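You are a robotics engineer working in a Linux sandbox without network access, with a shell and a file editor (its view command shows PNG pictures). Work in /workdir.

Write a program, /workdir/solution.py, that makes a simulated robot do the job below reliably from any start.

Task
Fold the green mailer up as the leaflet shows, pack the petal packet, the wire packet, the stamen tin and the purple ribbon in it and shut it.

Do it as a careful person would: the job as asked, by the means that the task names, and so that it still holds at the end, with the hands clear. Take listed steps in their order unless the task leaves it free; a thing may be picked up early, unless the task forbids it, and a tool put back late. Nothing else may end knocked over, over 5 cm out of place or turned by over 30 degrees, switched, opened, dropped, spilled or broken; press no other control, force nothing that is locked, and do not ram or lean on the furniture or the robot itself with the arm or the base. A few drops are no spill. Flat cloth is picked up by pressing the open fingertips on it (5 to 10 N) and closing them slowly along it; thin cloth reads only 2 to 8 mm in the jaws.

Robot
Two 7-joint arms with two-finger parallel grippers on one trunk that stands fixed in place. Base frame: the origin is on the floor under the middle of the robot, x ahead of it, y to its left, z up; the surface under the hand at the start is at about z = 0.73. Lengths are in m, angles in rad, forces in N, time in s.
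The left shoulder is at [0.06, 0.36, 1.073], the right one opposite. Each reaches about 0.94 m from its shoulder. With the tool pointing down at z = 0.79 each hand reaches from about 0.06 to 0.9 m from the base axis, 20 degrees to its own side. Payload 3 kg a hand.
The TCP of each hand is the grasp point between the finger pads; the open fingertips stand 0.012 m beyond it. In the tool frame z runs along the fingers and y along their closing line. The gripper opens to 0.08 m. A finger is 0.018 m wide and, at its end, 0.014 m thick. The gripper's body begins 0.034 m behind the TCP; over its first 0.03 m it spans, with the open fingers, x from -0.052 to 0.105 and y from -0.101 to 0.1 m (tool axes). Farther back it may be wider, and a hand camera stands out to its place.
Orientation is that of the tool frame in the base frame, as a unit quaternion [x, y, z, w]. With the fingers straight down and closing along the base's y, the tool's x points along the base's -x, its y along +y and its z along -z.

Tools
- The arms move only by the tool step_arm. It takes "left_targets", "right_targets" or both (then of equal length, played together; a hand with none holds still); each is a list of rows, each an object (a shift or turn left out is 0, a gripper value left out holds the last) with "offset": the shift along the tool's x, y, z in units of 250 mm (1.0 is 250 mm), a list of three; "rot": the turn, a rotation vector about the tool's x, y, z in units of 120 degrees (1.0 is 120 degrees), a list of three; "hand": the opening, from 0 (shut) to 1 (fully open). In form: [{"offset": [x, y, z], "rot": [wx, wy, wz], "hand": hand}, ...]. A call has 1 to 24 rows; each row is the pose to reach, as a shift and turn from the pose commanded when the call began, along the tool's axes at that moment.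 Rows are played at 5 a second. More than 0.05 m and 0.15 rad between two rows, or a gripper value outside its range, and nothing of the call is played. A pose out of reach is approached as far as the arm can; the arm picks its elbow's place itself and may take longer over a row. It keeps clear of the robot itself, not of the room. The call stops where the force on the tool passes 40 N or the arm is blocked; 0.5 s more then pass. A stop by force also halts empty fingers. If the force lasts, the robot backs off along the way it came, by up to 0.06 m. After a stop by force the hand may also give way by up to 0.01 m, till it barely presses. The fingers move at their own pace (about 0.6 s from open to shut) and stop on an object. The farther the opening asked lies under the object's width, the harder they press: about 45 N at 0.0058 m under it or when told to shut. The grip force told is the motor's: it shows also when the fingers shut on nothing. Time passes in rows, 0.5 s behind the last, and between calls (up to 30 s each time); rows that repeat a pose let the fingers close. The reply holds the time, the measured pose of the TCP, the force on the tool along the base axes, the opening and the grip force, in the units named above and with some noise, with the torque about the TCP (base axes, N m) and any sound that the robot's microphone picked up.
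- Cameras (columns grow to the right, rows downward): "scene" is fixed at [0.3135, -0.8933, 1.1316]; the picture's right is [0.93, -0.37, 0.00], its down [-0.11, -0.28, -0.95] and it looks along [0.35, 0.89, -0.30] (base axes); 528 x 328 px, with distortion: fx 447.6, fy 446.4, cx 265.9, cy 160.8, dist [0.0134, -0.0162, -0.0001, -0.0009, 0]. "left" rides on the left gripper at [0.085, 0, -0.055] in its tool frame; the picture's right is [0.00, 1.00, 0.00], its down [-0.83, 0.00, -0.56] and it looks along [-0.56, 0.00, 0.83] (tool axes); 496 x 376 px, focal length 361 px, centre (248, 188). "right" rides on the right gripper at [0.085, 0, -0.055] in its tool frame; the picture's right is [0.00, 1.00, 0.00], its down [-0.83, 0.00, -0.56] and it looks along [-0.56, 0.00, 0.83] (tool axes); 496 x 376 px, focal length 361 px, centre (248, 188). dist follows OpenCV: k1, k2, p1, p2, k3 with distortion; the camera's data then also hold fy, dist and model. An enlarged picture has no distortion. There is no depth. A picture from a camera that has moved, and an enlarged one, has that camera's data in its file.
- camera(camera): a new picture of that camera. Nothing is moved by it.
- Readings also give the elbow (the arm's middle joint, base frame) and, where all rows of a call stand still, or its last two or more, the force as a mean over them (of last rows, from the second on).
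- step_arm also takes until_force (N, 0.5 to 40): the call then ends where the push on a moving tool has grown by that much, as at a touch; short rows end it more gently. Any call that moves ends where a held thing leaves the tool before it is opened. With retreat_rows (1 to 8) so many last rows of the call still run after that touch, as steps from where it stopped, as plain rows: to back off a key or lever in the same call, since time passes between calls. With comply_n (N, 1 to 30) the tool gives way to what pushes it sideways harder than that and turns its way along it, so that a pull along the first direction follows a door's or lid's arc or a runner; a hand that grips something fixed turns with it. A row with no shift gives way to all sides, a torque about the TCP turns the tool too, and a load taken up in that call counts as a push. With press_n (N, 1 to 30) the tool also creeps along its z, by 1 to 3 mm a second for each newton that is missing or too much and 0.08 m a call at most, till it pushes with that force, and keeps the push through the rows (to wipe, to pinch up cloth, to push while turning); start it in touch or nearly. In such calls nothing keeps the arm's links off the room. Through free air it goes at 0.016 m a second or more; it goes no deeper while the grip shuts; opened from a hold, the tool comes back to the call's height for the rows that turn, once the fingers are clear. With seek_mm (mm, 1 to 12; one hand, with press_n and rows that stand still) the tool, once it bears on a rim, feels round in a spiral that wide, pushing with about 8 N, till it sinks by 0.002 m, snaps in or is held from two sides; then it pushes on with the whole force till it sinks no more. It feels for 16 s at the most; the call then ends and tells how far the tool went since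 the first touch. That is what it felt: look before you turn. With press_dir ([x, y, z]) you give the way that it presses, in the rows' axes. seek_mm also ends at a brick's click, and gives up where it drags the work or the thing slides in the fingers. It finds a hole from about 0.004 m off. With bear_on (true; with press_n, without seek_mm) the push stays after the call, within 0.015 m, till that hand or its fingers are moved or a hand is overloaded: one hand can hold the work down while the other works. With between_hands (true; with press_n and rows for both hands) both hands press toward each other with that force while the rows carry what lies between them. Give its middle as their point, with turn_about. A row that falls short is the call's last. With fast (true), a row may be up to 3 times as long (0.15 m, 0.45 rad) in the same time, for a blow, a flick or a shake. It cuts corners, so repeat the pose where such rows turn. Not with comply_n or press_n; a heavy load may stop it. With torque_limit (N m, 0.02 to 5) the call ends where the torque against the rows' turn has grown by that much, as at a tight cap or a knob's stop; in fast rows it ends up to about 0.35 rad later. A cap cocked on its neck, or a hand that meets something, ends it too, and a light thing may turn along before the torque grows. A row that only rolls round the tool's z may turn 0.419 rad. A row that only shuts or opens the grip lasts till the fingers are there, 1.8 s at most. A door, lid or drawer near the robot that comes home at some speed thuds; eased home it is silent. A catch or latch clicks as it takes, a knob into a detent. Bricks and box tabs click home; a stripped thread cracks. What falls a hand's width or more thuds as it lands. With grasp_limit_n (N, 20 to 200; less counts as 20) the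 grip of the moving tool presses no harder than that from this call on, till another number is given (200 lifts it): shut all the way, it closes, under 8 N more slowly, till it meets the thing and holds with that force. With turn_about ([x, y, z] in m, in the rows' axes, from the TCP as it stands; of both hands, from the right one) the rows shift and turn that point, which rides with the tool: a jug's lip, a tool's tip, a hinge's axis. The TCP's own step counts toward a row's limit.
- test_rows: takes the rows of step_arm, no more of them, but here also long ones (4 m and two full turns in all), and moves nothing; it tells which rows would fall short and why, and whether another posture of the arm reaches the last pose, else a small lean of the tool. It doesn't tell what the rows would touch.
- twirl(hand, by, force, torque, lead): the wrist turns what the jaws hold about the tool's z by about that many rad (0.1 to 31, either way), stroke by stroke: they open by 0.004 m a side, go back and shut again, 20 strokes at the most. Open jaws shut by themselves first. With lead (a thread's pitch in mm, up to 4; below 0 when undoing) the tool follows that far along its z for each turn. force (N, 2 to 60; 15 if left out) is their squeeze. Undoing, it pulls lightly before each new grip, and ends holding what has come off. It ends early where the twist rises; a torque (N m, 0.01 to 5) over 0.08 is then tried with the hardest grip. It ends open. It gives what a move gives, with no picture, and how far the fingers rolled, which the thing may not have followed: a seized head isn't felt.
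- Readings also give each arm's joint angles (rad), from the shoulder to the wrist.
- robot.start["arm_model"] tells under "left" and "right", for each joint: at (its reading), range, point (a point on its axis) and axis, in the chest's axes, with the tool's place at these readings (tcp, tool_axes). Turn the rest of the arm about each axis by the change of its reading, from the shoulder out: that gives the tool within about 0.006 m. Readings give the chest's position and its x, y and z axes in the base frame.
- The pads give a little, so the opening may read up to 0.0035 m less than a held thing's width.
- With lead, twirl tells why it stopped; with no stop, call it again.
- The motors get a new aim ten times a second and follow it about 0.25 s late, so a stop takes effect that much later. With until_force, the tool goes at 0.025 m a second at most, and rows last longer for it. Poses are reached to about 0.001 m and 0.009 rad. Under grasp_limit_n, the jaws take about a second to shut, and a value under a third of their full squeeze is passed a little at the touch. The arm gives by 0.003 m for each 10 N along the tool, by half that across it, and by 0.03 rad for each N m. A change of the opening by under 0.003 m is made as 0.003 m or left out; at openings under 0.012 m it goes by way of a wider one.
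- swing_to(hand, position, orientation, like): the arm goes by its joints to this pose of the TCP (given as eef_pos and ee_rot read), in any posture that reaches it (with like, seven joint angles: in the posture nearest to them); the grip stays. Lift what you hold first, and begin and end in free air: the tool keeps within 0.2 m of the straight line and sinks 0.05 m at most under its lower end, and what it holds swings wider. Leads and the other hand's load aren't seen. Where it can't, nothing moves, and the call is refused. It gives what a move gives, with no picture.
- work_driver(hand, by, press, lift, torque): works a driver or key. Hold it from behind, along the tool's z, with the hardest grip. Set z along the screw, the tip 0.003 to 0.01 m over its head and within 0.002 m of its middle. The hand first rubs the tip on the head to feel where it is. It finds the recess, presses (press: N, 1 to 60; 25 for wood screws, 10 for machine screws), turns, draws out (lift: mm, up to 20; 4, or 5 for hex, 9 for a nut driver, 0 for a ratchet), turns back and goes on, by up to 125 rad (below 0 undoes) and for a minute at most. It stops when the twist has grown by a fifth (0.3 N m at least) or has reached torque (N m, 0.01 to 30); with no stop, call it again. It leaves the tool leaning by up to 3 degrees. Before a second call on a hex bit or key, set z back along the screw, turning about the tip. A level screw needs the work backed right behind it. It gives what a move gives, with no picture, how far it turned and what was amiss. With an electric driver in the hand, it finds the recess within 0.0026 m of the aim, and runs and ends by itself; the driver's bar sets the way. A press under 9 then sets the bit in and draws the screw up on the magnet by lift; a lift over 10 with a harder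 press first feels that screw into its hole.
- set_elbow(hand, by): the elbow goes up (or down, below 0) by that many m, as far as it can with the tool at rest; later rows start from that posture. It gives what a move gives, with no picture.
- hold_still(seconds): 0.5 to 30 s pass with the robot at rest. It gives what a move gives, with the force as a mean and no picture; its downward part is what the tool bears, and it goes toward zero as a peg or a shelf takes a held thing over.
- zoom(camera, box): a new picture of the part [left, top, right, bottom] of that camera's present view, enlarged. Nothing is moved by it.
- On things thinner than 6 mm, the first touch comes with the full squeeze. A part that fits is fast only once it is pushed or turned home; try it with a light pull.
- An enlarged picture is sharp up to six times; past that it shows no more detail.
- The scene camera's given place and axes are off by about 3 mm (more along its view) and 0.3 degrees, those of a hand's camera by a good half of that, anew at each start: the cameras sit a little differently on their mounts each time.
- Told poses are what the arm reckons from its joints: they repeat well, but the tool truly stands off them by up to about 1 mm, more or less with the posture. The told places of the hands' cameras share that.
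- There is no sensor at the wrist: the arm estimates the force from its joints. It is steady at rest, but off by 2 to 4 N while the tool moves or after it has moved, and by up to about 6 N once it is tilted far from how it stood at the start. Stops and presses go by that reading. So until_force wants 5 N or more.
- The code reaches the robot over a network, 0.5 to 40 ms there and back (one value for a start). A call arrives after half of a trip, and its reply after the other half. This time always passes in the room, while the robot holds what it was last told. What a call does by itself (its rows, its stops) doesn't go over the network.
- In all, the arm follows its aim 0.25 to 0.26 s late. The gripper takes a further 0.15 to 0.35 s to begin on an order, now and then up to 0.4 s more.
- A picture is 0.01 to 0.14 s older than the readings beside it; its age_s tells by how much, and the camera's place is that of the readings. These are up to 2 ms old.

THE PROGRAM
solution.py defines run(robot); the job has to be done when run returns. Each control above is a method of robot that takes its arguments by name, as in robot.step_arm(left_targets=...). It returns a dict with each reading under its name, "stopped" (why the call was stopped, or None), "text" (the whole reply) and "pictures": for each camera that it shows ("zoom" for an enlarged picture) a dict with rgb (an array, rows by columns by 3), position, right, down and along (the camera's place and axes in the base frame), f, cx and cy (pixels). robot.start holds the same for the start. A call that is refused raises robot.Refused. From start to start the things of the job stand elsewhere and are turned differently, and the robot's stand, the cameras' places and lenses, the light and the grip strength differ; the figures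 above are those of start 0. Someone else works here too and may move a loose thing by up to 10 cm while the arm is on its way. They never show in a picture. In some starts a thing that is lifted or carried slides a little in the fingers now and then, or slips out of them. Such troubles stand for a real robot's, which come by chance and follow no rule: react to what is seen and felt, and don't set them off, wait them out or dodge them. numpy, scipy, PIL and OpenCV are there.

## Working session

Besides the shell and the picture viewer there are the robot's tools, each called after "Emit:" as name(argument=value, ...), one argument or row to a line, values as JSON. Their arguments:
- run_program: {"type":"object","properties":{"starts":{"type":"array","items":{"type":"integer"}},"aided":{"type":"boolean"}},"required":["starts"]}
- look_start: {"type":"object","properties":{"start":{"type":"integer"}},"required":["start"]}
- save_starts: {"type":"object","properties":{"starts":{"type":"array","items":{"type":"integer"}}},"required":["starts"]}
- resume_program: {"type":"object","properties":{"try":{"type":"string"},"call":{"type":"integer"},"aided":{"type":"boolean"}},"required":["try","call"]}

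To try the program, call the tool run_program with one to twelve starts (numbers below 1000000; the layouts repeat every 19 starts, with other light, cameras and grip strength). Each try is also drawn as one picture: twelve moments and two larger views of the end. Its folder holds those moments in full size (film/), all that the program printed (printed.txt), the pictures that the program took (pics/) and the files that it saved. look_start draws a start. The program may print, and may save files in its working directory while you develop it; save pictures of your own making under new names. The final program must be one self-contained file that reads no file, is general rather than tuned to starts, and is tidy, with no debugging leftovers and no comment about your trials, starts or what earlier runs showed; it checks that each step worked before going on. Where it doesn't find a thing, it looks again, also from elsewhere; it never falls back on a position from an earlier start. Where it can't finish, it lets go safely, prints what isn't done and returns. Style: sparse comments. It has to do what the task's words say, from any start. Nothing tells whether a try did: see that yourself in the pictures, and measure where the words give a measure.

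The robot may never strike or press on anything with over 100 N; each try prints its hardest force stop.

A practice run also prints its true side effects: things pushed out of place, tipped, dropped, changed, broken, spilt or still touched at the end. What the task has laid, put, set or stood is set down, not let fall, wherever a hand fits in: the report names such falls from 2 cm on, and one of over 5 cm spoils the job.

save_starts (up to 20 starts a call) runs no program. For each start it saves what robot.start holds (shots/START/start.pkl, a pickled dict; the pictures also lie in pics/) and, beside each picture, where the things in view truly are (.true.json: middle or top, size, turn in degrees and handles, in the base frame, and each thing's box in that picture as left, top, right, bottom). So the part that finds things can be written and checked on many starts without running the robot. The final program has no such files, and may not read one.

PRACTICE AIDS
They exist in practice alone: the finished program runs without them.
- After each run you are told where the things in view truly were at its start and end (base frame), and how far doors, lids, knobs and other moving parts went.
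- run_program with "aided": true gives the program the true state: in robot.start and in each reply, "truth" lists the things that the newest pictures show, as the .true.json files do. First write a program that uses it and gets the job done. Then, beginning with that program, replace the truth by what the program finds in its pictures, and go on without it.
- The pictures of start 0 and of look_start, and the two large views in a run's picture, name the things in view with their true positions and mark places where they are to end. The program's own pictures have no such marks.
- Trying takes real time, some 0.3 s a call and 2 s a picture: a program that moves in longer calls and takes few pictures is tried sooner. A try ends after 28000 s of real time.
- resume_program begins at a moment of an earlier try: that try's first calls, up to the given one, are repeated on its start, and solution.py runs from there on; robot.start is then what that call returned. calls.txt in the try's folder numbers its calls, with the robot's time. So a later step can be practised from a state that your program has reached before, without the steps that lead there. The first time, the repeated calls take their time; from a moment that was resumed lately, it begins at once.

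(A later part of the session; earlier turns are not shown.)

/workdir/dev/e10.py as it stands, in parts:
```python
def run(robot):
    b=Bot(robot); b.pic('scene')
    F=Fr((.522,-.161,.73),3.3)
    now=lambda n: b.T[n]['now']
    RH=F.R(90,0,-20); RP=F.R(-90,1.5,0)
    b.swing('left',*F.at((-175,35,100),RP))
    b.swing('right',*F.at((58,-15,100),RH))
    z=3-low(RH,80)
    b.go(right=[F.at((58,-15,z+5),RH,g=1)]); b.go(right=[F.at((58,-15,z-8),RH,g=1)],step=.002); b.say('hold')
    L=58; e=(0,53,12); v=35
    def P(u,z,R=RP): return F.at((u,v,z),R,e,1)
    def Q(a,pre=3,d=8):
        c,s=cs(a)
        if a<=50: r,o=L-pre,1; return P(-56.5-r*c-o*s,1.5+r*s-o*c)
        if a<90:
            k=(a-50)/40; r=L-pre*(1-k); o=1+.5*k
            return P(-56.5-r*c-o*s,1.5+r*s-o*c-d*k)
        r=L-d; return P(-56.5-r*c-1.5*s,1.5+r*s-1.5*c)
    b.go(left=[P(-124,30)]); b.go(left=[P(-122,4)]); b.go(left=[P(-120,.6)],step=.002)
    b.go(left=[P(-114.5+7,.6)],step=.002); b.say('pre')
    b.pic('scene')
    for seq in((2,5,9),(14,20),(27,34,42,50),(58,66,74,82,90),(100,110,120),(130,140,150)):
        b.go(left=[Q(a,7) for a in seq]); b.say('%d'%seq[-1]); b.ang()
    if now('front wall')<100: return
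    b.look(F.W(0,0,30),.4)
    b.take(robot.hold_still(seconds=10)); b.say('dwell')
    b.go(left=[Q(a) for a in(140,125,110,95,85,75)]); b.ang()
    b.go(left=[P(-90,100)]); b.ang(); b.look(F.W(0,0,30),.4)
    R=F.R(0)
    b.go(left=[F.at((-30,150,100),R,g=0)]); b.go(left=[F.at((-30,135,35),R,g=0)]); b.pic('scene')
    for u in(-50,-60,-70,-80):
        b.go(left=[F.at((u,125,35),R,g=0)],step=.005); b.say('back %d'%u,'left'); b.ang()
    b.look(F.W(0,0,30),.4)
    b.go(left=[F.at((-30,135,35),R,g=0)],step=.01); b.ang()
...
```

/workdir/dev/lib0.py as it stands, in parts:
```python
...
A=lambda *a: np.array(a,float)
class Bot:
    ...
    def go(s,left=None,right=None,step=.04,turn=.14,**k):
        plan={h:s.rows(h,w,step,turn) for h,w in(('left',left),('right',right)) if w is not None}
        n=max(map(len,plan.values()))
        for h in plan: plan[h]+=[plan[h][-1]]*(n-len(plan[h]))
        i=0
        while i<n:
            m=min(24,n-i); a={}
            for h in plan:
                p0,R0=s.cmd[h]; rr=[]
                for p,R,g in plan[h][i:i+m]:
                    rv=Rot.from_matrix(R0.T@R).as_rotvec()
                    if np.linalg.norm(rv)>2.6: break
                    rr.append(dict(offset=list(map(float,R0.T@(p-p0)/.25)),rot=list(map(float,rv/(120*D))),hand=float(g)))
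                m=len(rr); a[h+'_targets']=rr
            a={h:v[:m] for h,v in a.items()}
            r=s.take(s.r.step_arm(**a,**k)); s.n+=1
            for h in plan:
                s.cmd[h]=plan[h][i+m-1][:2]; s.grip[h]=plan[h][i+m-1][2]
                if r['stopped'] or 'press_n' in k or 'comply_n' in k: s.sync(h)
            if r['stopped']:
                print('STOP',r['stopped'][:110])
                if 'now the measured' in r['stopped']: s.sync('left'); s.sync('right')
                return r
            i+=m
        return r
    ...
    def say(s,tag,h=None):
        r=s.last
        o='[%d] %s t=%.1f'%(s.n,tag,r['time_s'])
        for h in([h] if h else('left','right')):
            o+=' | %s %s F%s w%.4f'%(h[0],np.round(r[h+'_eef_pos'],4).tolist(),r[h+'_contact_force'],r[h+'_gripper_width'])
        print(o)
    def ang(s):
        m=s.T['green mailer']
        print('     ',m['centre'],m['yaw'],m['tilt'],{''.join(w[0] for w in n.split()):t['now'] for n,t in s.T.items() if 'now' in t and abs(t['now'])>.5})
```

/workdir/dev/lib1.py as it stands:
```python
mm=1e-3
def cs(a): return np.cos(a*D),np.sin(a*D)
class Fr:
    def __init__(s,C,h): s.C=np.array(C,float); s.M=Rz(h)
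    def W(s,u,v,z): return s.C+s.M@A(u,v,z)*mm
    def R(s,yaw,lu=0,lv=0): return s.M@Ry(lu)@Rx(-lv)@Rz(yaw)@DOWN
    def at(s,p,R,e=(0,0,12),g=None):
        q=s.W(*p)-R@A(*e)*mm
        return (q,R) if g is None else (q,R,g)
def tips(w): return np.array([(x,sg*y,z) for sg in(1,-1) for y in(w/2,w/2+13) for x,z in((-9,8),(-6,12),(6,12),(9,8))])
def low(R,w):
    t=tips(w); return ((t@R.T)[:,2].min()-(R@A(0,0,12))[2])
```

```bash
cd /workdir; python3 - <<'E'
s=open('dev/e10.py').read()
a=s.index('    def Q('); z=s.index('    b.go(left=[P(-124,30)])')
s=s[:a]+'''    def E(a,r,o=1):
        c,s=cs(a); return P(-56.5-r*c-o*s,1.5+r*s-o*c)
    def Q(a,d=8):
        c,s=cs(a)
        if a<90: return P(-56.5-L*c-1.5*s+2*c,1.5+L*s-1.5*c-d)
        return E(a,L-d,1.5)
'''+s[z:]
s=s.replace('''    for seq in((2,5,9),(14,20),(27,34,42,50),(58,66,74,82,90),(100,110,120),(130,140,150)):
        b.go(left=[Q(a,7) for a in seq]); b.say('%d'%seq[-1]); b.ang()
''','''    b.go(left=[E(a,L-7) for a in(2,5,9,14,20,27,34,42,50,58)]); b.ang()
    b.go(left=[E(58,L+8),E(35,L+10),E(8,L+8)]); b.ang()
    for seq in((18,26,34,42,50),(58,66,74,82,90),(100,110,120),(130,140,150)):
        b.go(left=[Q(a) for a in seq]); b.say('%d'%seq[-1]); b.ang()
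''')
open('dev/e10.py','w').write(s)
E
dev/mk dev/lib0.py dev/lib1.py dev/e10.py
```

```text
(no output)
```

Emit:
run_program(
  starts=[0],
  aided=true,
)

```text
start 0: the program ran to its end; ended at 21 s after 16 calls; force stops 1, the hardest at 47 N; side effects: parcel is still touched; parcel front is still touched; parcel back is still touched; picture: runs/025_start0/film.png
truly, at the start (base frame, m): green mailer middle [0.522, -0.161, 0.731], turned -87.0 degrees; petal packet middle [0.67, 0.237, 0.745], turned 120.0 degrees; green mailer inside top [0.526, -0.161, 0.733], turned -87.0 degrees; wire packet middle [0.743, 0.28, 0.744], turned 120.0 degrees; stamen tin middle [0.741, 0.117, 0.745], turned 30.0 degrees; purple ribbon middle [0.814, 0.16, 0.745], turned -150.0 degrees; green mailer right back ear middle [0.613, -0.273, 0.731], turned to 0.0 degrees (shut 90.0, open 0.0); green mailer right lid wing middle [0.698, -0.257, 0.731], turned to 0.0 degrees (shut 90.0, open 0.0); green mailer back wall middle [0.608, -0.156, 0.731], turned to -0.0 degrees (shut 90.0, open 0.0); green mailer right outer wall middle [0.529, -0.286, 0.731], turned to -0.0 degrees (shut 90.0, open 0.0); green mailer lid middle [0.691, -0.151, 0.731], turned to -0.0 degrees (shut 90.0, open 0.0); green mailer right wall top middle [0.531, -0.318, 0.731], turned to 0.0 degrees (shut 90.0, open 0.0); green mailer right inner wall middle [0.533, -0.35, 0.731], turned to 0.0 degrees (shut 90.0, open 0.0); green mailer tuck flap middle [0.771, -0.146, 0.731], turned to -0.0 degrees (shut 90.0, open 0.0); green mailer right front ear middle [0.445, -0.283, 0.731], turned to -0.0 degrees (shut 90.0, open 0.0); green mailer left lid wing middle [0.686, -0.045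, 0.731], turned to 0.0 degrees (shut 90.0, open 0.0)
truly, at the end (base frame, m): green mailer middle [0.543, -0.163, 0.731], turned -89.0 degrees; petal packet middle [0.67, 0.237, 0.745], turned 120.0 degrees; green mailer inside top [0.547, -0.163, 0.733], turned -89.0 degrees; wire packet middle [0.743, 0.28, 0.744], turned 120.0 degrees; stamen tin middle [0.741, 0.117, 0.745], turned 30.0 degrees; purple ribbon middle [0.814, 0.16, 0.745], turned -150.0 degrees; green mailer back wall middle [0.629, -0.161, 0.731], turned to -0.0 degrees (shut 90.0, open 0.0); green mailer front wall middle [0.487, -0.164, 0.76], turned to 90.8 degrees (shut 90.0, open 0.0); green mailer left front ear middle [0.485, -0.047, 0.759], turned to 0.0 degrees (shut 90.0, open 0.0); green mailer right back ear middle [0.63, -0.278, 0.732], turned to 0.3 degrees (shut 90.0, open 0.0); green mailer right outer wall middle [0.546, -0.288, 0.732], turned to 0.0 degrees (shut 90.0, open 0.0); green mailer lid middle [0.713, -0.159, 0.732], turned to 0.0 degrees (shut 90.0, open 0.0); green mailer left back ear middle [0.625, -0.044, 0.732], turned to 0.1 degrees (shut 90.0, open 0.0); green mailer right front ear middle [0.49, -0.281, 0.759], turned to 0.0 degrees (shut 90.0, open 0.0); green mailer right wall top middle [0.547, -0.32, 0.732], turned to -0.0 degrees (shut 90.0, open 0.0); green mailer left outer wall middle [0.541, -0.038, 0.732], turned to 0.1 degrees (shut 90.0, open 0.0)
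truly, parts that move: green mailer right back ear turns from 90 (shut) to 0 (open) degrees: 0 at the start, 0 to 0.3 on the way, 0.3 at the end; green mailer right lid wing turns from 90 (shut) to 0 (open) degrees: 0 at the start, 0 to 0.1 on the way, 0.1 at the end; green mailer back wall turns from 90 (shut) to 0 (open) degrees: -0 at the start, -0 to -0 on the way, -0 at the end; green mailer right outer wall turns from 90 (shut) to 0 (open) degrees: -0 at the start, -0 to 0.2 on the way, 0 at the end; green mailer lid turns from 90 (shut) to 0 (open) degrees: -0 at the start, -0 to 0.1 on the way, 0 at the end; green mailer right wall top turns from 90 (shut) to 0 (open) degrees: 0 at the start, 0 to 0 on the way, -0 at the end; green mailer right inner wall turns from 90 (shut) to 0 (open) degrees: 0 at the start, 0 to 0 on the way, 0 at the end; green mailer tuck flap turns from 90 (shut) to 0 (open) degrees: -0 at the start, -0 to -0 on the way, -0 at the end
[5] hold t=7.7 | l [0.345, -0.1359, 0.8422] F[0.3, 0.7, 1.5] w0.0799 | r [0.5809, -0.1768, 0.7474] F[-6.1, -3.5, 24.3] w0.0799
[9] pre t=12.2 | l [0.3565, -0.136, 0.7443] F[-9.1, 1.8, 3.3] w0.0790 | r [0.583, -0.1767, 0.7473] F[1.4, -2.6, 22.3] w0.0799
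      [0.526, -0.161, 0.731] -87.0 0 {'fw': 52.3}
      [0.526, -0.161, 0.731] -87.0 0 {'fw': 21.5}
[13] 50 t=17.4 | l [0.3724, -0.1347, 0.7805] F[-4.5, 0.9, 0.5] w0.0797 | r [0.5836, -0.1766, 0.7474] F[3.1, -2.3, 22.1] w0.0799
      [0.526, -0.161, 0.731] -87.0 0 {'fw': 43.7}
[14] 90 t=18.9 | l [0.4085, -0.1335, 0.797] F[-4.0, -0.3, 3.2] w0.0797 | r [0.5836, -0.1766, 0.7474] F[2.9, -2.7, 22.5] w0.0799
      [0.526, -0.161, 0.731] -87.0 0 {'fw': 85.4}
[15] 120 t=20.0 | l [0.4275, -0.1332, 0.7948] F[-20.6, 4.3, 15.4] w0.0778 | r [0.5851, -0.1772, 0.7473] F[8.1, -1.6, 20.1] w0.0799
      [0.527, -0.161, 0.731] -87.0 0 {'fw': 102.2}
STOP stopped in row 3 (left hand): the force on the tool passed its limit at 47 N (the readings are from after the 
[16] 150 t=21.0 | l [0.4338, -0.1345, 0.7952] F[-4.0, 0.6, 4.7] w0.0797 | r [0.5892, -0.1788, 0.7478] F[4.6, -0.2, 2.0] w0.0799
      [0.543, -0.163, 0.731] -89.0 0 {'fw': 90.8}
```

```bash
cd /workdir; ls runs/025_start0/film; tail -5 runs/025_start0/calls.txt | cut -c1-600
```

```text
00_0s.png
01_0s.png
02_0s.png
03_6s.png
04_6s.png
05_12s.png
06_12s.png
07_12s.png
08_12s.png
09_17s.png
10_17s.png
11_21s.png
12 15.8 s step_arm
13 17.4 s step_arm
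14 18.9 s step_arm
15 20.0 s step_arm
16 21.0 s step_arm
```

View /workdir/runs/025_start0/film.png

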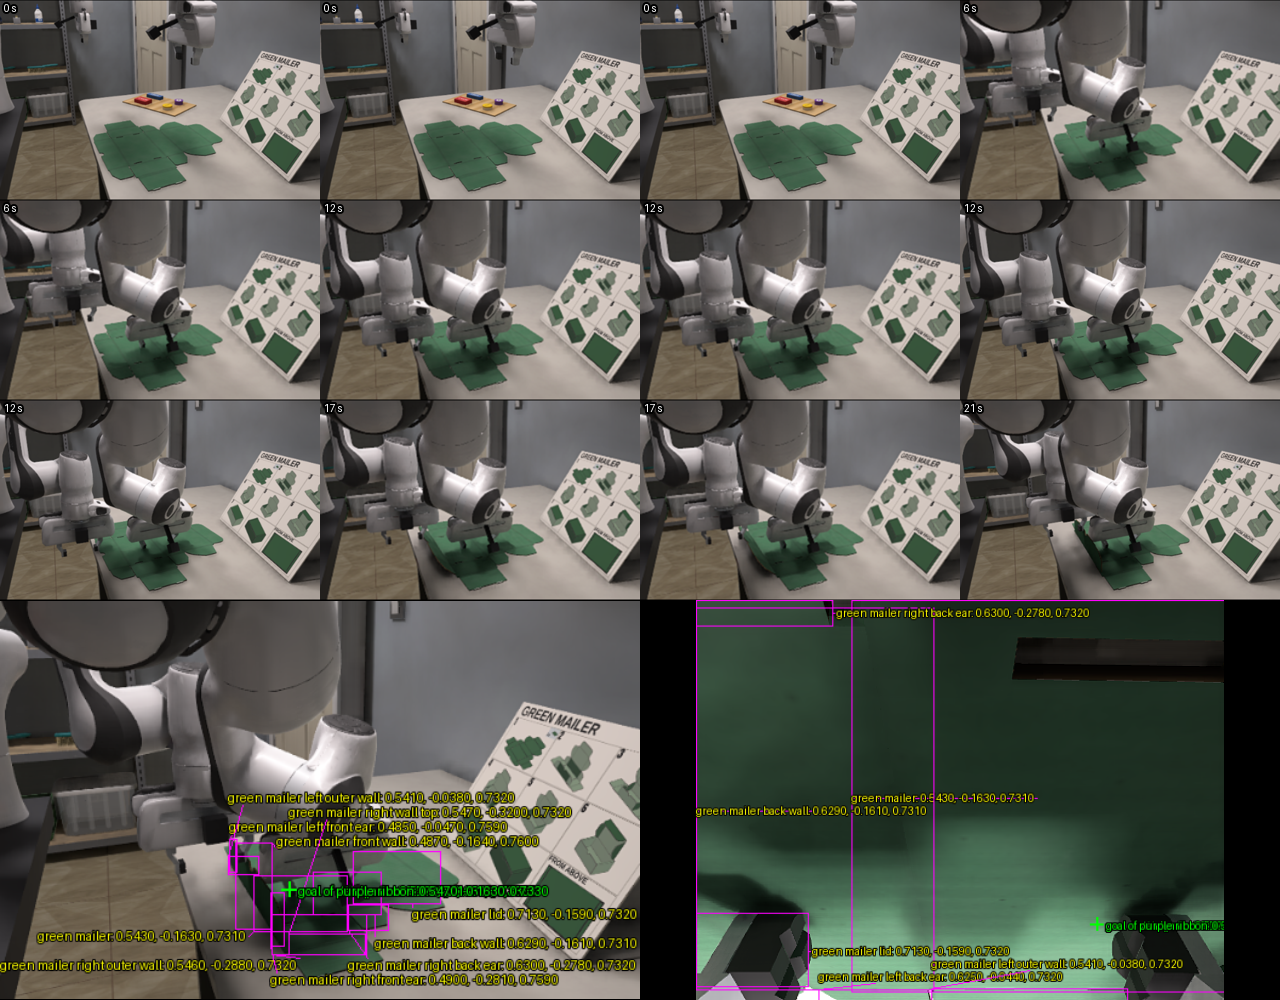

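```bash
cd /workdir
cat > dev/geo.py <<'E'
import numpy as np, cv2
from scipy.spatial.transform import Rotation as Rot
D=np.pi/180
def mirror(P): return [(u,-v) for u,v in P]
def flip(P): return [(-u,v) for u,v in P]
EAR=[(59.5,92.5),(112,92.5),(111,119),(96.5,145),(64,145),(59.5,140)]
WING=[(117.5,84.5),(217.5,84.5),(200.5,133.5),(164,133.5),(143,121),(127,108),(119,95)]
PAN={'base':(None,None,None,[(-56.5,-95.5),(56.5,-95.5),(56.5,95.5),(-56.5,95.5)]),
 'front':('base',(-56.5,0),(-1,0),[(-114.5,-93),(-56.5,-93),(-56.5,93),(-114.5,93)]),
 'back':('base',(56.5,0),(1,0),[(114.5,-93),(56.5,-93),(56.5,93),(114.5,93)]),
 'lid':('back',(114.5,0),(1,0),[(114.5,-85),(224,-85),(224,85),(114.5,85)]),
 'tuck':('lid',(224,0),(1,0),[(224,-80),(254,-80),(270,-74),(276,-58),(276,58),(270,74),(254,80),(224,80)])}
for s,n in((1,'l'),(-1,'r')):
    m=(lambda P:P) if s>0 else mirror
    PAN[n+'fe']=('front',(0,92.5*s),(0,s),m(flip(EAR))); PAN[n+'be']=('back',(0,92.5*s),(0,s),m(EAR))
    PAN[n+'wing']=('lid',(0,84.5*s),(0,s),m(WING))
    PAN[n+'out']=('base',(0,96*s),(0,s),m([(-58,96),(58,96),(58,154),(-58,154)]))
    PAN[n+'top']=(n+'out',(0,154*s),(0,s),m([(-54,154),(54,154),(54,160.5),(-54,160.5)]))
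    PAN[n+'in']=(n+'top',(0,160.5*s),(0,s),m([(-54,160.5),(54,160.5),(50.5,217),(40,220),(-40,220),(-50.5,217)]))
def frames(ang):
    T={}
    for n,(par,h,d,P) in PAN.items():
        if par is None: T[n]=(np.eye(3),np.array([0,0,1.5])); continue
        R0,t0=T[par]; ax=np.cross([*d,0],[0,0,1.]); R=Rot.from_rotvec(ax*ang.get(n,0)*D).as_matrix(); h=np.array([*h,0.])
        T[n]=(R0@R,t0+R0@(h-R@h))
    return T
def polyd(Q,P):
    P=np.array(P,float); d=np.full(len(Q),1e9); ins=np.zeros(len(Q),bool)
    for a,b in zip(P,np.roll(P,-1,0)):
        e=b-a; t=np.clip((Q-a)@e/(e@e),0,1); d=np.minimum(d,np.hypot(*(Q-a-t[:,None]*e).T))
        if e[1]: ins^=((a[1]>Q[:,1])!=(b[1]>Q[:,1]))&(Q[:,0]<a[0]+(Q[:,1]-a[1])*e[0]/e[1])
    return np.where(ins,-d,d)
def loft(secs,st=3):
    out=[]
    for (z0,*a),(z1,*b) in zip(secs,secs[1:]):
        for t in np.linspace(0,1,int(abs(z1-z0)/st)+2):
            x0,x1,y0,y1=np.array(a)*(1-t)+np.array(b)*t; z=z0+(z1-z0)*t
            xs=np.linspace(x0,x1,int((x1-x0)/st)+2); ys=np.linspace(y0,y1,int((y1-y0)/st)+2)
            X,Y=np.meshgrid(xs,ys); m=np.ones(X.shape,bool)
            if 0<t<1: m[1:-1,1:-1]=False
            out.append(np.c_[X[m],Y[m],np.full(m.sum(),z)])
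    return np.vstack(out)
def cyl(a,b,r,st=6):
    a,b=np.array(a,float),np.array(b,float); d=b-a; L=np.linalg.norm(d); d/=L
    x=np.cross(d,[.3,.5,.8]); x/=np.linalg.norm(x); y=np.cross(d,x); t=np.linspace(0,2*np.pi,int(6.28*r/st)+4)
    return np.vstack([a+d*s+r*(np.cos(t)[:,None]*x+np.sin(t)[:,None]*y) for s in np.linspace(0,L,int(L/st)+2)])
FIXED={'body':loft([(-34,-19,19,-98,98),(-42,-22,22,-101,101),(-105,-29,29,-96,96)],4),'box':loft([(-45,-52,-29,-22,22),(-81,-52,-29,-22,22)]),
 'cam':np.vstack([loft([(-50,92,100,-13,13),(-65,75,110,-13,13),(-82,86,94,-13,13)]),cyl((28,0,-93),(80,0,-73),6,3)]),'wrist':cyl((0,0,-105),(0,0,-270),50)}
_h={}
def hand(w):
    w=round(w)
    if w not in _h:
        t=loft([(12,-6,6,0,13),(8,-9,9,0,13),(-5,-9,9,0,13)],2); f=loft([(-5.5,-9,9,6,15),(-22,-10.5,10.5,11,24.5),(-34,-10.5,10.5,11,24.5)],2)
        o=np.array([0,w/2,0]); m=np.array([1,-1,1])
        _h[w]=dict(FIXED,**{'tip+':t+o,'tip-':(t+o)*m,'fl+':f+o,'fl-':(f+o)*m})
    return _h[w]
def cloud(pose):
    p,R,w=pose; return {k:v@R.T+p for k,v in hand(w).items()}
def clear(pose,ang,other=None,lim=6):
    T=frames(ang); out={}; C=cloud(pose)
    for k,X in C.items():
        out[k,'table']=X[:,2].min()
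        for n,(R,t) in T.items():
            Q=(X-t)@R; m=np.abs(Q[:,2])<lim+1.5
            if not m.any(): continue
            a=polyd(Q[m,:2],PAN[n][3]); b=np.abs(Q[m,2])-1.5
            out[k,n]=np.where((a>0)&(b>0),np.hypot(a,b),np.maximum(a,b)).min()
    if other is not None:
        from scipy.spatial import cKDTree
        O=cloud(other); tr=cKDTree(np.vstack(list(O.values())))
        for k,X in C.items(): out[k,'other']=tr.query(X[::2],distance_upper_bound=40)[0].min()-12
    return {k:round(float(v),1) for k,v in out.items() if v<lim}
def sweep(tag,steps,lim=6):
    """steps: (label,pose,ang,other)"""
    W={}
    for lab,pose,ang,other in steps:
        for k,v in clear(pose,ang,other,lim).items():
            w=W.setdefault(k,[v,lab,lab,lab]); w[3]=lab
            if v<w[0]: w[0],w[1]=v,lab
    print(tag+':','; '.join('%s/%s %.1f@%s[%s..%s]'%(*k,*w) for k,w in W.items()))
def draw(poses,ang,fn='/tmp/d.png',views=((0,0),(90,0),(0,90),(-40,25)),S=1.1):
    ims=[]
    for az,el in views:
        V=Rot.from_euler('zy',[-az,-el],degrees=True).as_matrix(); im=np.full((480,520,3),255,'u1')
        pr=lambda X:np.c_[260-(X@V.T)[:,1]*S,(360 if el<80 else 260)-(X@V.T)[:,2]*S].astype('i4')
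        for n,(R,t) in frames(ang).items():
            cv2.polylines(im,[pr(np.c_[np.array(PAN[n][3],float),np.zeros(len(PAN[n][3]))]@R.T+t)],True,(0,140,0),2)
        for pose,c in zip(poses,((200,80,0),(0,60,200))):
            for k,X in cloud(pose).items(): cv2.polylines(im,[cv2.convexHull(pr(X))],True,c,1)
        ims.append(im)
    cv2.imwrite(fn,np.vstack([np.hstack(ims[:2]),np.hstack(ims[2:])]) if len(ims)==4 else np.hstack(ims))
def Rx(a): return Rot.from_euler('x',a*D).as_matrix()
def Ry(a): return Rot.from_euler('y',a*D).as_matrix()
def Rz(a): return Rot.from_euler('z',a*D).as_matrix()
DOWN=np.diag([-1.,1,-1]); A=lambda *a: np.array(a,float)
def cs(a): return np.cos(a*D),np.sin(a*D)
def ori(yaw,lu=0,lv=0): return Ry(lu)@Rx(-lv)@Rz(yaw)@DOWN
def at(p,R,e=(0,0,12),w=0): return (A(*p)-R@A(*e),R,w)
E
cat > /tmp/t.py <<'E'
import sys; sys.path.insert(0,'/workdir/dev')
from geo import *
H=at((15,-50,4),ori(180,15),w=80)
def Q(a,v,R,L=58,d=8):
    c,s=cs(a)
    p=(-56.5-L*c-1.5*s,v,1.5+L*s-1.5*c-d) if a<90 else (-56.5-(L-d)*c-1.5*s,v,1.5+(L-d)*s-1.5*c)
    return at(p,R,(0,53,12),80)
sweep('push',[(a,Q(a,78,ori(-90,1.5,10)),{'front':a},H) for a in range(20,156,10)])
sweep('hold',[(a,H,{'front':a},None) for a in range(20,156,10)])
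sweep('lift',[(a,Q(a,-30,ori(-90,1.5,0),d=0),{'front':a},H) for a in range(0,61,10)])
draw([H,Q(150,78,ori(-90,1.5,10))],{'front':150})
E
python3 /tmp/t.py
```

```text
push: tip+/front -0.9@150[20..150]; tip+/lfe 4.3@80[20..150]; fl+/front 4.9@20[20..50]; body/other 4.5@150[120..150]
hold: tip+/table 2.4@20[20..150]; tip+/base -0.6@20[20..150]; tip+/rout -0.6@20[20..150]; tip-/table 2.4@20[20..150]; tip-/base -0.6@20[20..150]
lift: tip+/table 0.0@0[0..0]; tip+/front -0.1@0[0..60]; tip-/table 2.4@0[0..0]
```

View /tmp/d.png

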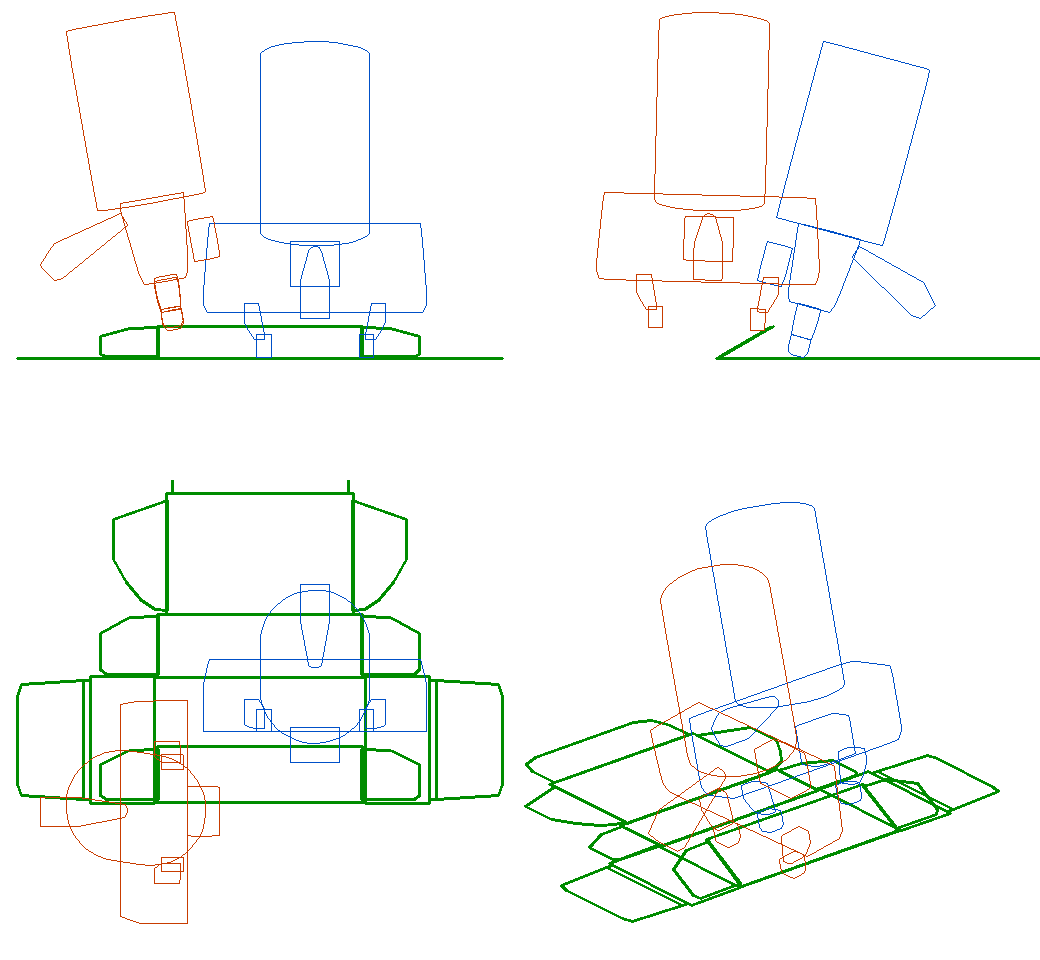

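```bash
cd /workdir; python3 - <<'E'
s=open('dev/e10.py').read()
s=s.replace("RH=F.R(90,0,-20); RP=F.R(-90,1.5,0)","RH=F.R(180,10); RP=F.R(-90,1.5,0)").replace('(58,-15,','(15,-58,').replace('(-175,35,100)','(-175,-25,100)').replace('v=35','v=-25')
s=s.replace("def P(u,z,R=RP): return F.at((u,v,z),R,e,1)","def P(u,z): return F.at((u,v,z),RP,e,1)")
s=s.replace("E(8,L+8)]); b.ang()\n","E(8,L+8)]); b.ang()\n    v=78; RP=F.R(-90,1.5,10); b.go(left=[E(8,L+8)])\n")
open('dev/e10.py','w').write(s)
E
dev/mk dev/lib0.py dev/lib1.py dev/e10.py
```

```text
(no output)
```

Emit:
run_program(
  starts=[0],
  aided=true,
)

```text
start 0: the program ran to its end; ended at 26 s after 17 calls; force stops 0; side effects: none; picture: runs/026_start0/film.png
truly, at the start (base frame, m): green mailer middle [0.522, -0.161, 0.731], turned -87.0 degrees; petal packet middle [0.67, 0.237, 0.745], turned 120.0 degrees; green mailer inside top [0.526, -0.161, 0.733], turned -87.0 degrees; wire packet middle [0.743, 0.28, 0.744], turned 120.0 degrees; stamen tin middle [0.741, 0.117, 0.745], turned 30.0 degrees; purple ribbon middle [0.814, 0.16, 0.745], turned -150.0 degrees; green mailer right back ear middle [0.613, -0.273, 0.731], turned to 0.0 degrees (shut 90.0, open 0.0); green mailer right lid wing middle [0.698, -0.257, 0.731], turned to 0.0 degrees (shut 90.0, open 0.0); green mailer back wall middle [0.608, -0.156, 0.731], turned to -0.0 degrees (shut 90.0, open 0.0); green mailer right outer wall middle [0.529, -0.286, 0.731], turned to -0.0 degrees (shut 90.0, open 0.0); green mailer lid middle [0.691, -0.151, 0.731], turned to -0.0 degrees (shut 90.0, open 0.0); green mailer right wall top middle [0.531, -0.318, 0.731], turned to 0.0 degrees (shut 90.0, open 0.0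); green mailer right inner wall middle [0.533, -0.35, 0.731], turned to 0.0 degrees (shut 90.0, open 0.0); green mailer tuck flap middle [0.771, -0.146, 0.731], turned to -0.0 degrees (shut 90.0, open 0.0); green mailer right front ear middle [0.445, -0.283, 0.731], turned to -0.0 degrees (shut 90.0, open 0.0); green mailer left lid wing middle [0.686, -0.045, 0.731], turned to 0.0 degrees (shut 90.0, open 0.0)
truly, at the end (base frame, m): green mailer middle [0.529, -0.161, 0.732], turned -86.0 degrees; petal packet middle [0.67, 0.237, 0.745], turned 120.0 degrees; green mailer inside top [0.533, -0.16, 0.733], turned -86.0 degrees; wire packet middle [0.743, 0.28, 0.744], turned 120.0 degrees; stamen tin middle [0.741, 0.117, 0.745], turned 30.0 degrees; purple ribbon middle [0.814, 0.16, 0.745], turned -150.0 degrees; green mailer right outer wall middle [0.537, -0.285, 0.732], turned to 0.0 degrees (shut 90.0, open 0.0); green mailer front wall middle [0.444, -0.166, 0.732], turned to -0.0 degrees (shut 90.0, open 0.0); green mailer right back ear middle [0.621, -0.272, 0.732], turned to 0.0 degrees (shut 90.0, open 0.0); green mailer back wall middle [0.615, -0.155, 0.731], turned to 0.0 degrees (shut 90.0, open 0.0); green mailer right wall top middle [0.539, -0.318, 0.732], turned to -0.0 degrees (shut 90.0, open 0.0); green mailer left wall top middle [0.519, -0.004, 0.732], turned to -0.0 degrees (shut 90.0, open 0.0); green mailer right front ear middle [0.453, -0.283, 0.732], turned to 0.0 degrees (shut 90.0, open 0.0); green mailer left inner wall middle [0.517, 0.028, 0.732], turned to -0.0 degrees (shut 90.0, open 0.0); green mailer right inner wall middle [0.541, -0.349, 0.732], turned to -0.0 degrees (shut 90.0, open 0.0); green mailer left back ear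 middle [0.606, -0.038, 0.732], turned to 0.0 degrees (shut 90.0, open 0.0)
truly, parts that move: green mailer right back ear turns from 90 (shut) to 0 (open) degrees: 0 at the start, 0 to 0 on the way, 0 at the end; green mailer right lid wing turns from 90 (shut) to 0 (open) degrees: 0 at the start, 0 to 0 on the way, 0 at the end; green mailer back wall turns from 90 (shut) to 0 (open) degrees: -0 at the start, -0 to -0 on the way, 0 at the end; green mailer right outer wall turns from 90 (shut) to 0 (open) degrees: -0 at the start, -0 to -0 on the way, 0 at the end; green mailer lid turns from 90 (shut) to 0 (open) degrees: -0 at the start, -0 to -0 on the way, 0 at the end; green mailer right wall top turns from 90 (shut) to 0 (open) degrees: 0 at the start, 0 to 0 on the way, -0 at the end; green mailer right inner wall turns from 90 (shut) to 0 (open) degrees: 0 at the start, 0 to 0 on the way, -0 at the end; green mailer tuck flap turns from 90 (shut) to 0 (open) degrees: -0 at the start, -0 to -0 on the way, -0 at the end
[5] hold t=11.7 | l [0.3489, -0.1961, 0.842] F[0.1, 0.4, 1.5] w0.0799 | r [0.5425, -0.2178, 0.7726] F[2.1, -0.6, 0.4] w0.0799
[9] pre t=16.1 | l [0.3633, -0.1955, 0.7446] F[-0.8, -0.6, -0.2] w0.0799 | r [0.5426, -0.2179, 0.7726] F[1.1, -1.1, 0.0] w0.0799
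      [0.529, -0.161, 0.732] -86.0 0 {}
      [0.529, -0.161, 0.732] -86.0 0 {}
[14] 50 t=22.6 | l [0.3705, -0.089, 0.7802] F[-0.4, 0.6, -0.6] w0.0799 | r [0.5425, -0.218, 0.7726] F[0.5, -0.7, 0.3] w0.0799
      [0.529, -0.161, 0.732] -86.0 0 {}
[15] 90 t=24.1 | l [0.4063, -0.0871, 0.7944] F[-0.2, 0.3, -0.8] w0.0799 | r [0.5425, -0.218, 0.7726] F[0.5, -0.7, 0.3] w0.0799
      [0.529, -0.161, 0.732] -86.0 0 {}
[16] 120 t=25.2 | l [0.4318, -0.0856, 0.7887] F[1.2, 0.8, 0.4] w0.0799 | r [0.5424, -0.218, 0.7726] F[0.5, -0.7, 0.3] w0.0799
      [0.529, -0.161, 0.732] -86.0 0 {}
[17] 150 t=26.3 | l [0.4507, -0.0848, 0.7708] F[0.0, 1.0, 1.5] w0.0799 | r [0.5425, -0.218, 0.7726] F[0.4, -0.7, 0.4] w0.0799
      [0.529, -0.161, 0.732] -86.0 0 {}
```

```bash
cd /workdir; python3 - <<'E'
s=open('dev/lib0.py').read()
s=s.replace("""            if r['stopped']:
                print('STOP'""","""            for h in plan:
                dv=np.linalg.norm(s.cmd[h][0]-s.pose(h)[0])
                if dv>.012: print('SHORT',h,round(dv*1e3),r['text'][:330].replace('\\n',' ')); raise SystemError('short')
            if r['stopped']:
                print('STOP'""")
s=s.replace("""        print(o)
    def ang""","""        print(o)
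    def q(s): print('   q',s.last['left_joint angles'],s.last['right_joint angles'])
    def ang""")
open('dev/lib0.py','w').write(s)
s=open('dev/e10.py').read()
s=s.replace('(-175,-25,100)','(-175,25,100)').replace('v=-25','v=25').replace("b.say('hold')","b.say('hold'); b.q()").replace("b.say('dwell')","b.say('dwell'); b.q()")
open('dev/e10.py','w').write(s)
E
dev/mk dev/lib0.py dev/lib1.py dev/e10.py
```

```text
(no output)
```

Emit:
run_program(
  starts=[0],
  aided=true,
)

```text
start 0: the program ran to its end; ended at 95 s after 51 calls; force stops 0; side effects: parcel is still touched; parcel right side is still touched; picture: runs/027_start0/film.png
truly, at the start (base frame, m): green mailer middle [0.522, -0.161, 0.731], turned -87.0 degrees; petal packet middle [0.67, 0.237, 0.745], turned 120.0 degrees; green mailer inside top [0.526, -0.161, 0.733], turned -87.0 degrees; wire packet middle [0.743, 0.28, 0.744], turned 120.0 degrees; stamen tin middle [0.741, 0.117, 0.745], turned 30.0 degrees; purple ribbon middle [0.814, 0.16, 0.745], turned -150.0 degrees; green mailer right back ear middle [0.613, -0.273, 0.731], turned to 0.0 degrees (shut 90.0, open 0.0); green mailer right lid wing middle [0.698, -0.257, 0.731], turned to 0.0 degrees (shut 90.0, open 0.0); green mailer back wall middle [0.608, -0.156, 0.731], turned to -0.0 degrees (shut 90.0, open 0.0); green mailer right outer wall middle [0.529, -0.286, 0.731], turned to -0.0 degrees (shut 90.0, open 0.0); green mailer lid middle [0.691, -0.151, 0.731], turned to -0.0 degrees (shut 90.0, open 0.0); green mailer right wall top middle [0.531, -0.318, 0.731], turned to 0.0 degrees (shut 90.0, open 0.0); green mailer right inner wall middle [0.533, -0.35, 0.731], turned to 0.0 degrees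 (shut 90.0, open 0.0); green mailer tuck flap middle [0.771, -0.146, 0.731], turned to -0.0 degrees (shut 90.0, open 0.0); green mailer right front ear middle [0.445, -0.283, 0.731], turned to -0.0 degrees (shut 90.0, open 0.0); green mailer left lid wing middle [0.686, -0.045, 0.731], turned to 0.0 degrees (shut 90.0, open 0.0)
truly, at the end (base frame, m): green mailer middle [0.525, -0.161, 0.731], turned -86.0 degrees; petal packet middle [0.67, 0.237, 0.745], turned 120.0 degrees; green mailer inside top [0.529, -0.16, 0.733], turned -86.0 degrees; wire packet middle [0.743, 0.28, 0.744], turned 120.0 degrees; stamen tin middle [0.741, 0.117, 0.745], turned 30.0 degrees; purple ribbon middle [0.814, 0.16, 0.745], turned -150.0 degrees; green mailer left front ear middle [0.443, -0.048, 0.752], turned to -4.6 degrees (shut 90.0, open 0.0); green mailer right outer wall middle [0.533, -0.285, 0.731], turned to 0.0 degrees (shut 90.0, open 0.0); green mailer left outer wall middle [0.517, -0.036, 0.732], turned to 0.0 degrees (shut 90.0, open 0.0); green mailer right back ear middle [0.617, -0.272, 0.732], turned to 0.0 degrees (shut 90.0, open 0.0); green mailer back wall middle [0.611, -0.155, 0.731], turned to 0.0 degrees (shut 90.0, open 0.0); green mailer left wall top middle [0.515, -0.004, 0.732], turned to -0.0 degrees (shut 90.0, open 0.0); green mailer front wall middle [0.451, -0.165, 0.754], turned to 52.6 degrees (shut 90.0, open 0.0); green mailer right wall top middle [0.535, -0.318, 0.731], turned to 0.0 degrees (shut 90.0, open 0.0); green mailer right front ear middle [0.458, -0.282, 0.752], turned to -4.6 degrees (shut 90.0, open 0.0); green mailer left inner wall middle [0.513, 0.028, 0.732], turned to -0.0 degrees (shut 90.0, open 0.0)
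truly, parts that move: green mailer right back ear turns from 90 (shut) to 0 (open) degrees: 0 at the start, 0 to 0 on the way, 0 at the end; green mailer right lid wing turns from 90 (shut) to 0 (open) degrees: 0 at the start, 0 to 0 on the way, 0 at the end; green mailer back wall turns from 90 (shut) to 0 (open) degrees: -0 at the start, -0 to -0 on the way, 0 at the end; green mailer right outer wall turns from 90 (shut) to 0 (open) degrees: -0 at the start, -0 to -0 on the way, 0 at the end; green mailer lid turns from 90 (shut) to 0 (open) degrees: -0 at the start, -0 to -0 on the way, -0 at the end; green mailer right wall top turns from 90 (shut) to 0 (open) degrees: 0 at the start, 0 to 0 on the way, 0 at the end; green mailer right inner wall turns from 90 (shut) to 0 (open) degrees: 0 at the start, 0 to 0 on the way, -0 at the end; green mailer tuck flap turns from 90 (shut) to 0 (open) degrees: -0 at the start, -0 to -0 on the way, -0 at the end
0, 1.6] w0.0799 | r [0.5424, -0.2181, 0.7464] F[-9.8, -4.0, 26.7] w0.0799
   q [0.984, 0.452, 0.068, 2.093, -0.014, 0.613, -0.454] [-0.483, 0.75, 0.693, 2.171, -0.747, 0.682, -2.436]
[9] pre t=14.4 | l [0.3574, -0.1449, 0.7443] F[-8.0, 2.4, 4.9] w0.0792 | r [0.5445, -0.2179, 0.7463] F[-1.9, -2.6, 23.2] w0.0799
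      [0.527, -0.16, 0.731] -87.0 0 {'fw': 50.2}
      [0.527, -0.16, 0.731] -87.0 0 {'fw': 20.3}
[14] 50 t=20.5 | l [0.3695, -0.0897, 0.78] F[-4.4, -2.5, 0.2] w0.0794 | r [0.5459, -0.2177, 0.7464] F[1.6, -2.0, 22.1] w0.0799
      [0.527, -0.16, 0.731] -87.0 0 {'fw': 40.6}
[15] 90 t=22.1 | l [0.4065, -0.0878, 0.7965] F[-4.0, -0.6, 4.2] w0.0797 | r [0.5459, -0.2177, 0.7464] F[1.3, -2.1, 22.6] w0.0799
      [0.527, -0.16, 0.731] -87.0 0 {'fw': 83.8}
[16] 120 t=23.2 | l [0.4317, -0.0865, 0.7913] F[-1.5, -1.4, 5.7] w0.0797 | r [0.5459, -0.2177, 0.7464] F[1.3, -2.0, 22.5] w0.0799
      [0.527, -0.16, 0.731] -87.0 0 {'fw': 113.4}
[17] 150 t=24.3 | l [0.4508, -0.086, 0.7766] F[-5.9, 1.2, 11.5] w0.0792 | r [0.5459, -0.2177, 0.7464] F[1.8, -1.9, 21.8] w0.0799
      [0.527, -0.16, 0.731] -87.0 0 {'rfe': -9.9, 'fw': 140.7, 'lfe': -9.8}
[18] dwell t=34.8 | l [0.4517, -0.0859, 0.775] F[-3.1, 0.1, 8.2] w0.0797 | r [0.5459, -0.2177, 0.7464] F[1.8, -1.7, 21.9] w0.0799
   q [0.621, 0.62, 0.206, 2.114, 0.026, 0.291, -0.749] [-0.478, 0.752, 0.689, 2.164, -0.75, 0.677, -2.428]
      [0.527, -0.16, 0.731] -87.0 0 {'rfe': -6.7, 'fw': 84.8, 'lfe': -6.7}
      [0.527, -0.16, 0.731] -87.0 0 {'rfe': -6.7, 'fw': 84.8, 'lfe': -6.7}
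[25] back -50 t=43.0 | l [0.4649, -0.0393, 0.7767] F[1.2, 0.4, 0.9] w0.0000
      [0.527, -0.16, 0.731] -87.0 0 {'rfe': -6.7, 'fw': 76.6, 'lfe': -8.3}
[26] back -60 t=43.9 | l [0.4555, -0.0393, 0.7764] F[2.6, -0.4, 0.8] w0.0000
      [0.527, -0.16, 0.731] -87.0 0 {'rfe': -6.7, 'fw': 64.2, 'lfe': -11.1}
[27] back -70 t=44.9 | l [0.4455, -0.0396, 0.7769] F[2.5, -0.1, 0.0] w0.0000
      [0.526, -0.161, 0.731] -87.0 0 {'rfe': -6.7, 'fw': 53.2, 'lfe': -6.9}
[28] back -80 t=45.8 | l [0.4349, -0.0406, 0.7769] F[2.0, -0.7, 0.3] w0.0000
      [0.525, -0.161, 0.731] -86.0 0 {'rfe': -4.6, 'fw': 43.3, 'lfe': -4.7}
      [0.525, -0.161, 0.731] -86.0 0 {'rfe': -4.6, 'fw': 67.2, 'lfe': -7.3}
80 0 at 67.2 [1.0, -0.6, 1.6] rest 67.2
70 0 at 66.0 [2.2, -0.3, 0.9] rest 67.2
70 8 at 65.9 [1.3, -1.0, 2.1] rest 67.2
55 0 at 50.8 [1.9, -1.3, 0.8] rest 67.2
55 8 at 51.3 [2.0, 1.4, 2.2] rest 67.2
35 0 at 31.3 [3.7, -1.9, 1.7] rest 58.3
35 8 at 31.6 [3.1, 0.5, 1.1] rest 52.6
```

```bash
cd /workdir
python3 - <<'E'
import json,glob,numpy as np,collections
from scipy.optimize import least_squares
obs=[];h0=[];names={}
for s in range(19):
    T={}
    for f in glob.glob('/workdir/shots/%d/pics/*.true.json'%s):
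        d=json.load(open(f)); d=d if isinstance(d,list) else d.get('things',d)
        for t in d: T[t['name']]=t
    m=T['green mailer']; h0.append([*m['centre'][:2],(m['yaw']+180)%180-90])
    obs.append((s,None,m['centre'][:2]))
    for n,t in T.items():
        if 'pivot' in t:
            for k in('pivot','centre'):
                key=(n[13:],k); names.setdefault(key,len(names)); obs.append((s,names[key],t[k][:2]))
h0=np.array(h0)
def res(x):
    P=x[:57].reshape(19,3); L=x[57:].reshape(-1,2); r=[]
    for s,i,p in obs:
        a=np.radians(P[s,2]); l=np.zeros(2) if i is None else L[i]
        r+=list((P[s,:2]-p)*1e3+[l[0]*np.cos(a)-l[1]*np.sin(a),l[0]*np.sin(a)+l[1]*np.cos(a)])
    return np.r_[r,(P[:,2]-h0[:,2])]
o=least_squares(res,np.r_[h0.ravel(),np.zeros(2*len(names))],x_scale='jac'); L=o.x[57:].reshape(-1,2)
print(np.std(o.fun))
for n in sorted({k[0] for k in names}): print(n,L[names[n,'pivot']].round(1),L[names[n,'centre']].round(1))
json.dump(o.x[:57].reshape(19,3).round(5).tolist(),open('/workdir/dev/poses.json','w')); print(o.x[:3])
E
```

```text
0.26702316288281674
back wall [56.4  0.1] [85.7  0.3]
front wall [-56.4   0.2] [-85.2   0.1]
left back ear [86.3 92.6] [ 84.1 117.6]
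left front ear [-86.2  92.4] [-84.4 117.4]
left inner wall [ -0.  160.7] [-1.000e-01  1.895e+02]
left lid wing [167.8  84.7] [170.2 105.9]
left outer wall [-0. 96.] [ -0.2 125.1]
left wall top [ -0.2 154. ] [-1.000e-01  1.574e+02]
lid [114.5   0.2] [169.4   0.2]
right back ear [ 86.4 -92.3] [  84.2 -117.2]
right front ear [-86.2 -92.3] [ -83.8 -117.2]
right inner wall [   0.3 -160.6] [ 1.00e-01 -1.89e+02]
right lid wing [168.  -84.3] [ 170.4 -105.4]
right outer wall [ -0.  -95.7] [-1.00e-01 -1.25e+02]
right wall top [   0.2 -153.6] [   0.  -157.3]
tuck flap [224.3   0.3] [249.7   0.3]
[ 0.52205184 -0.16111411  3.31057354]
```

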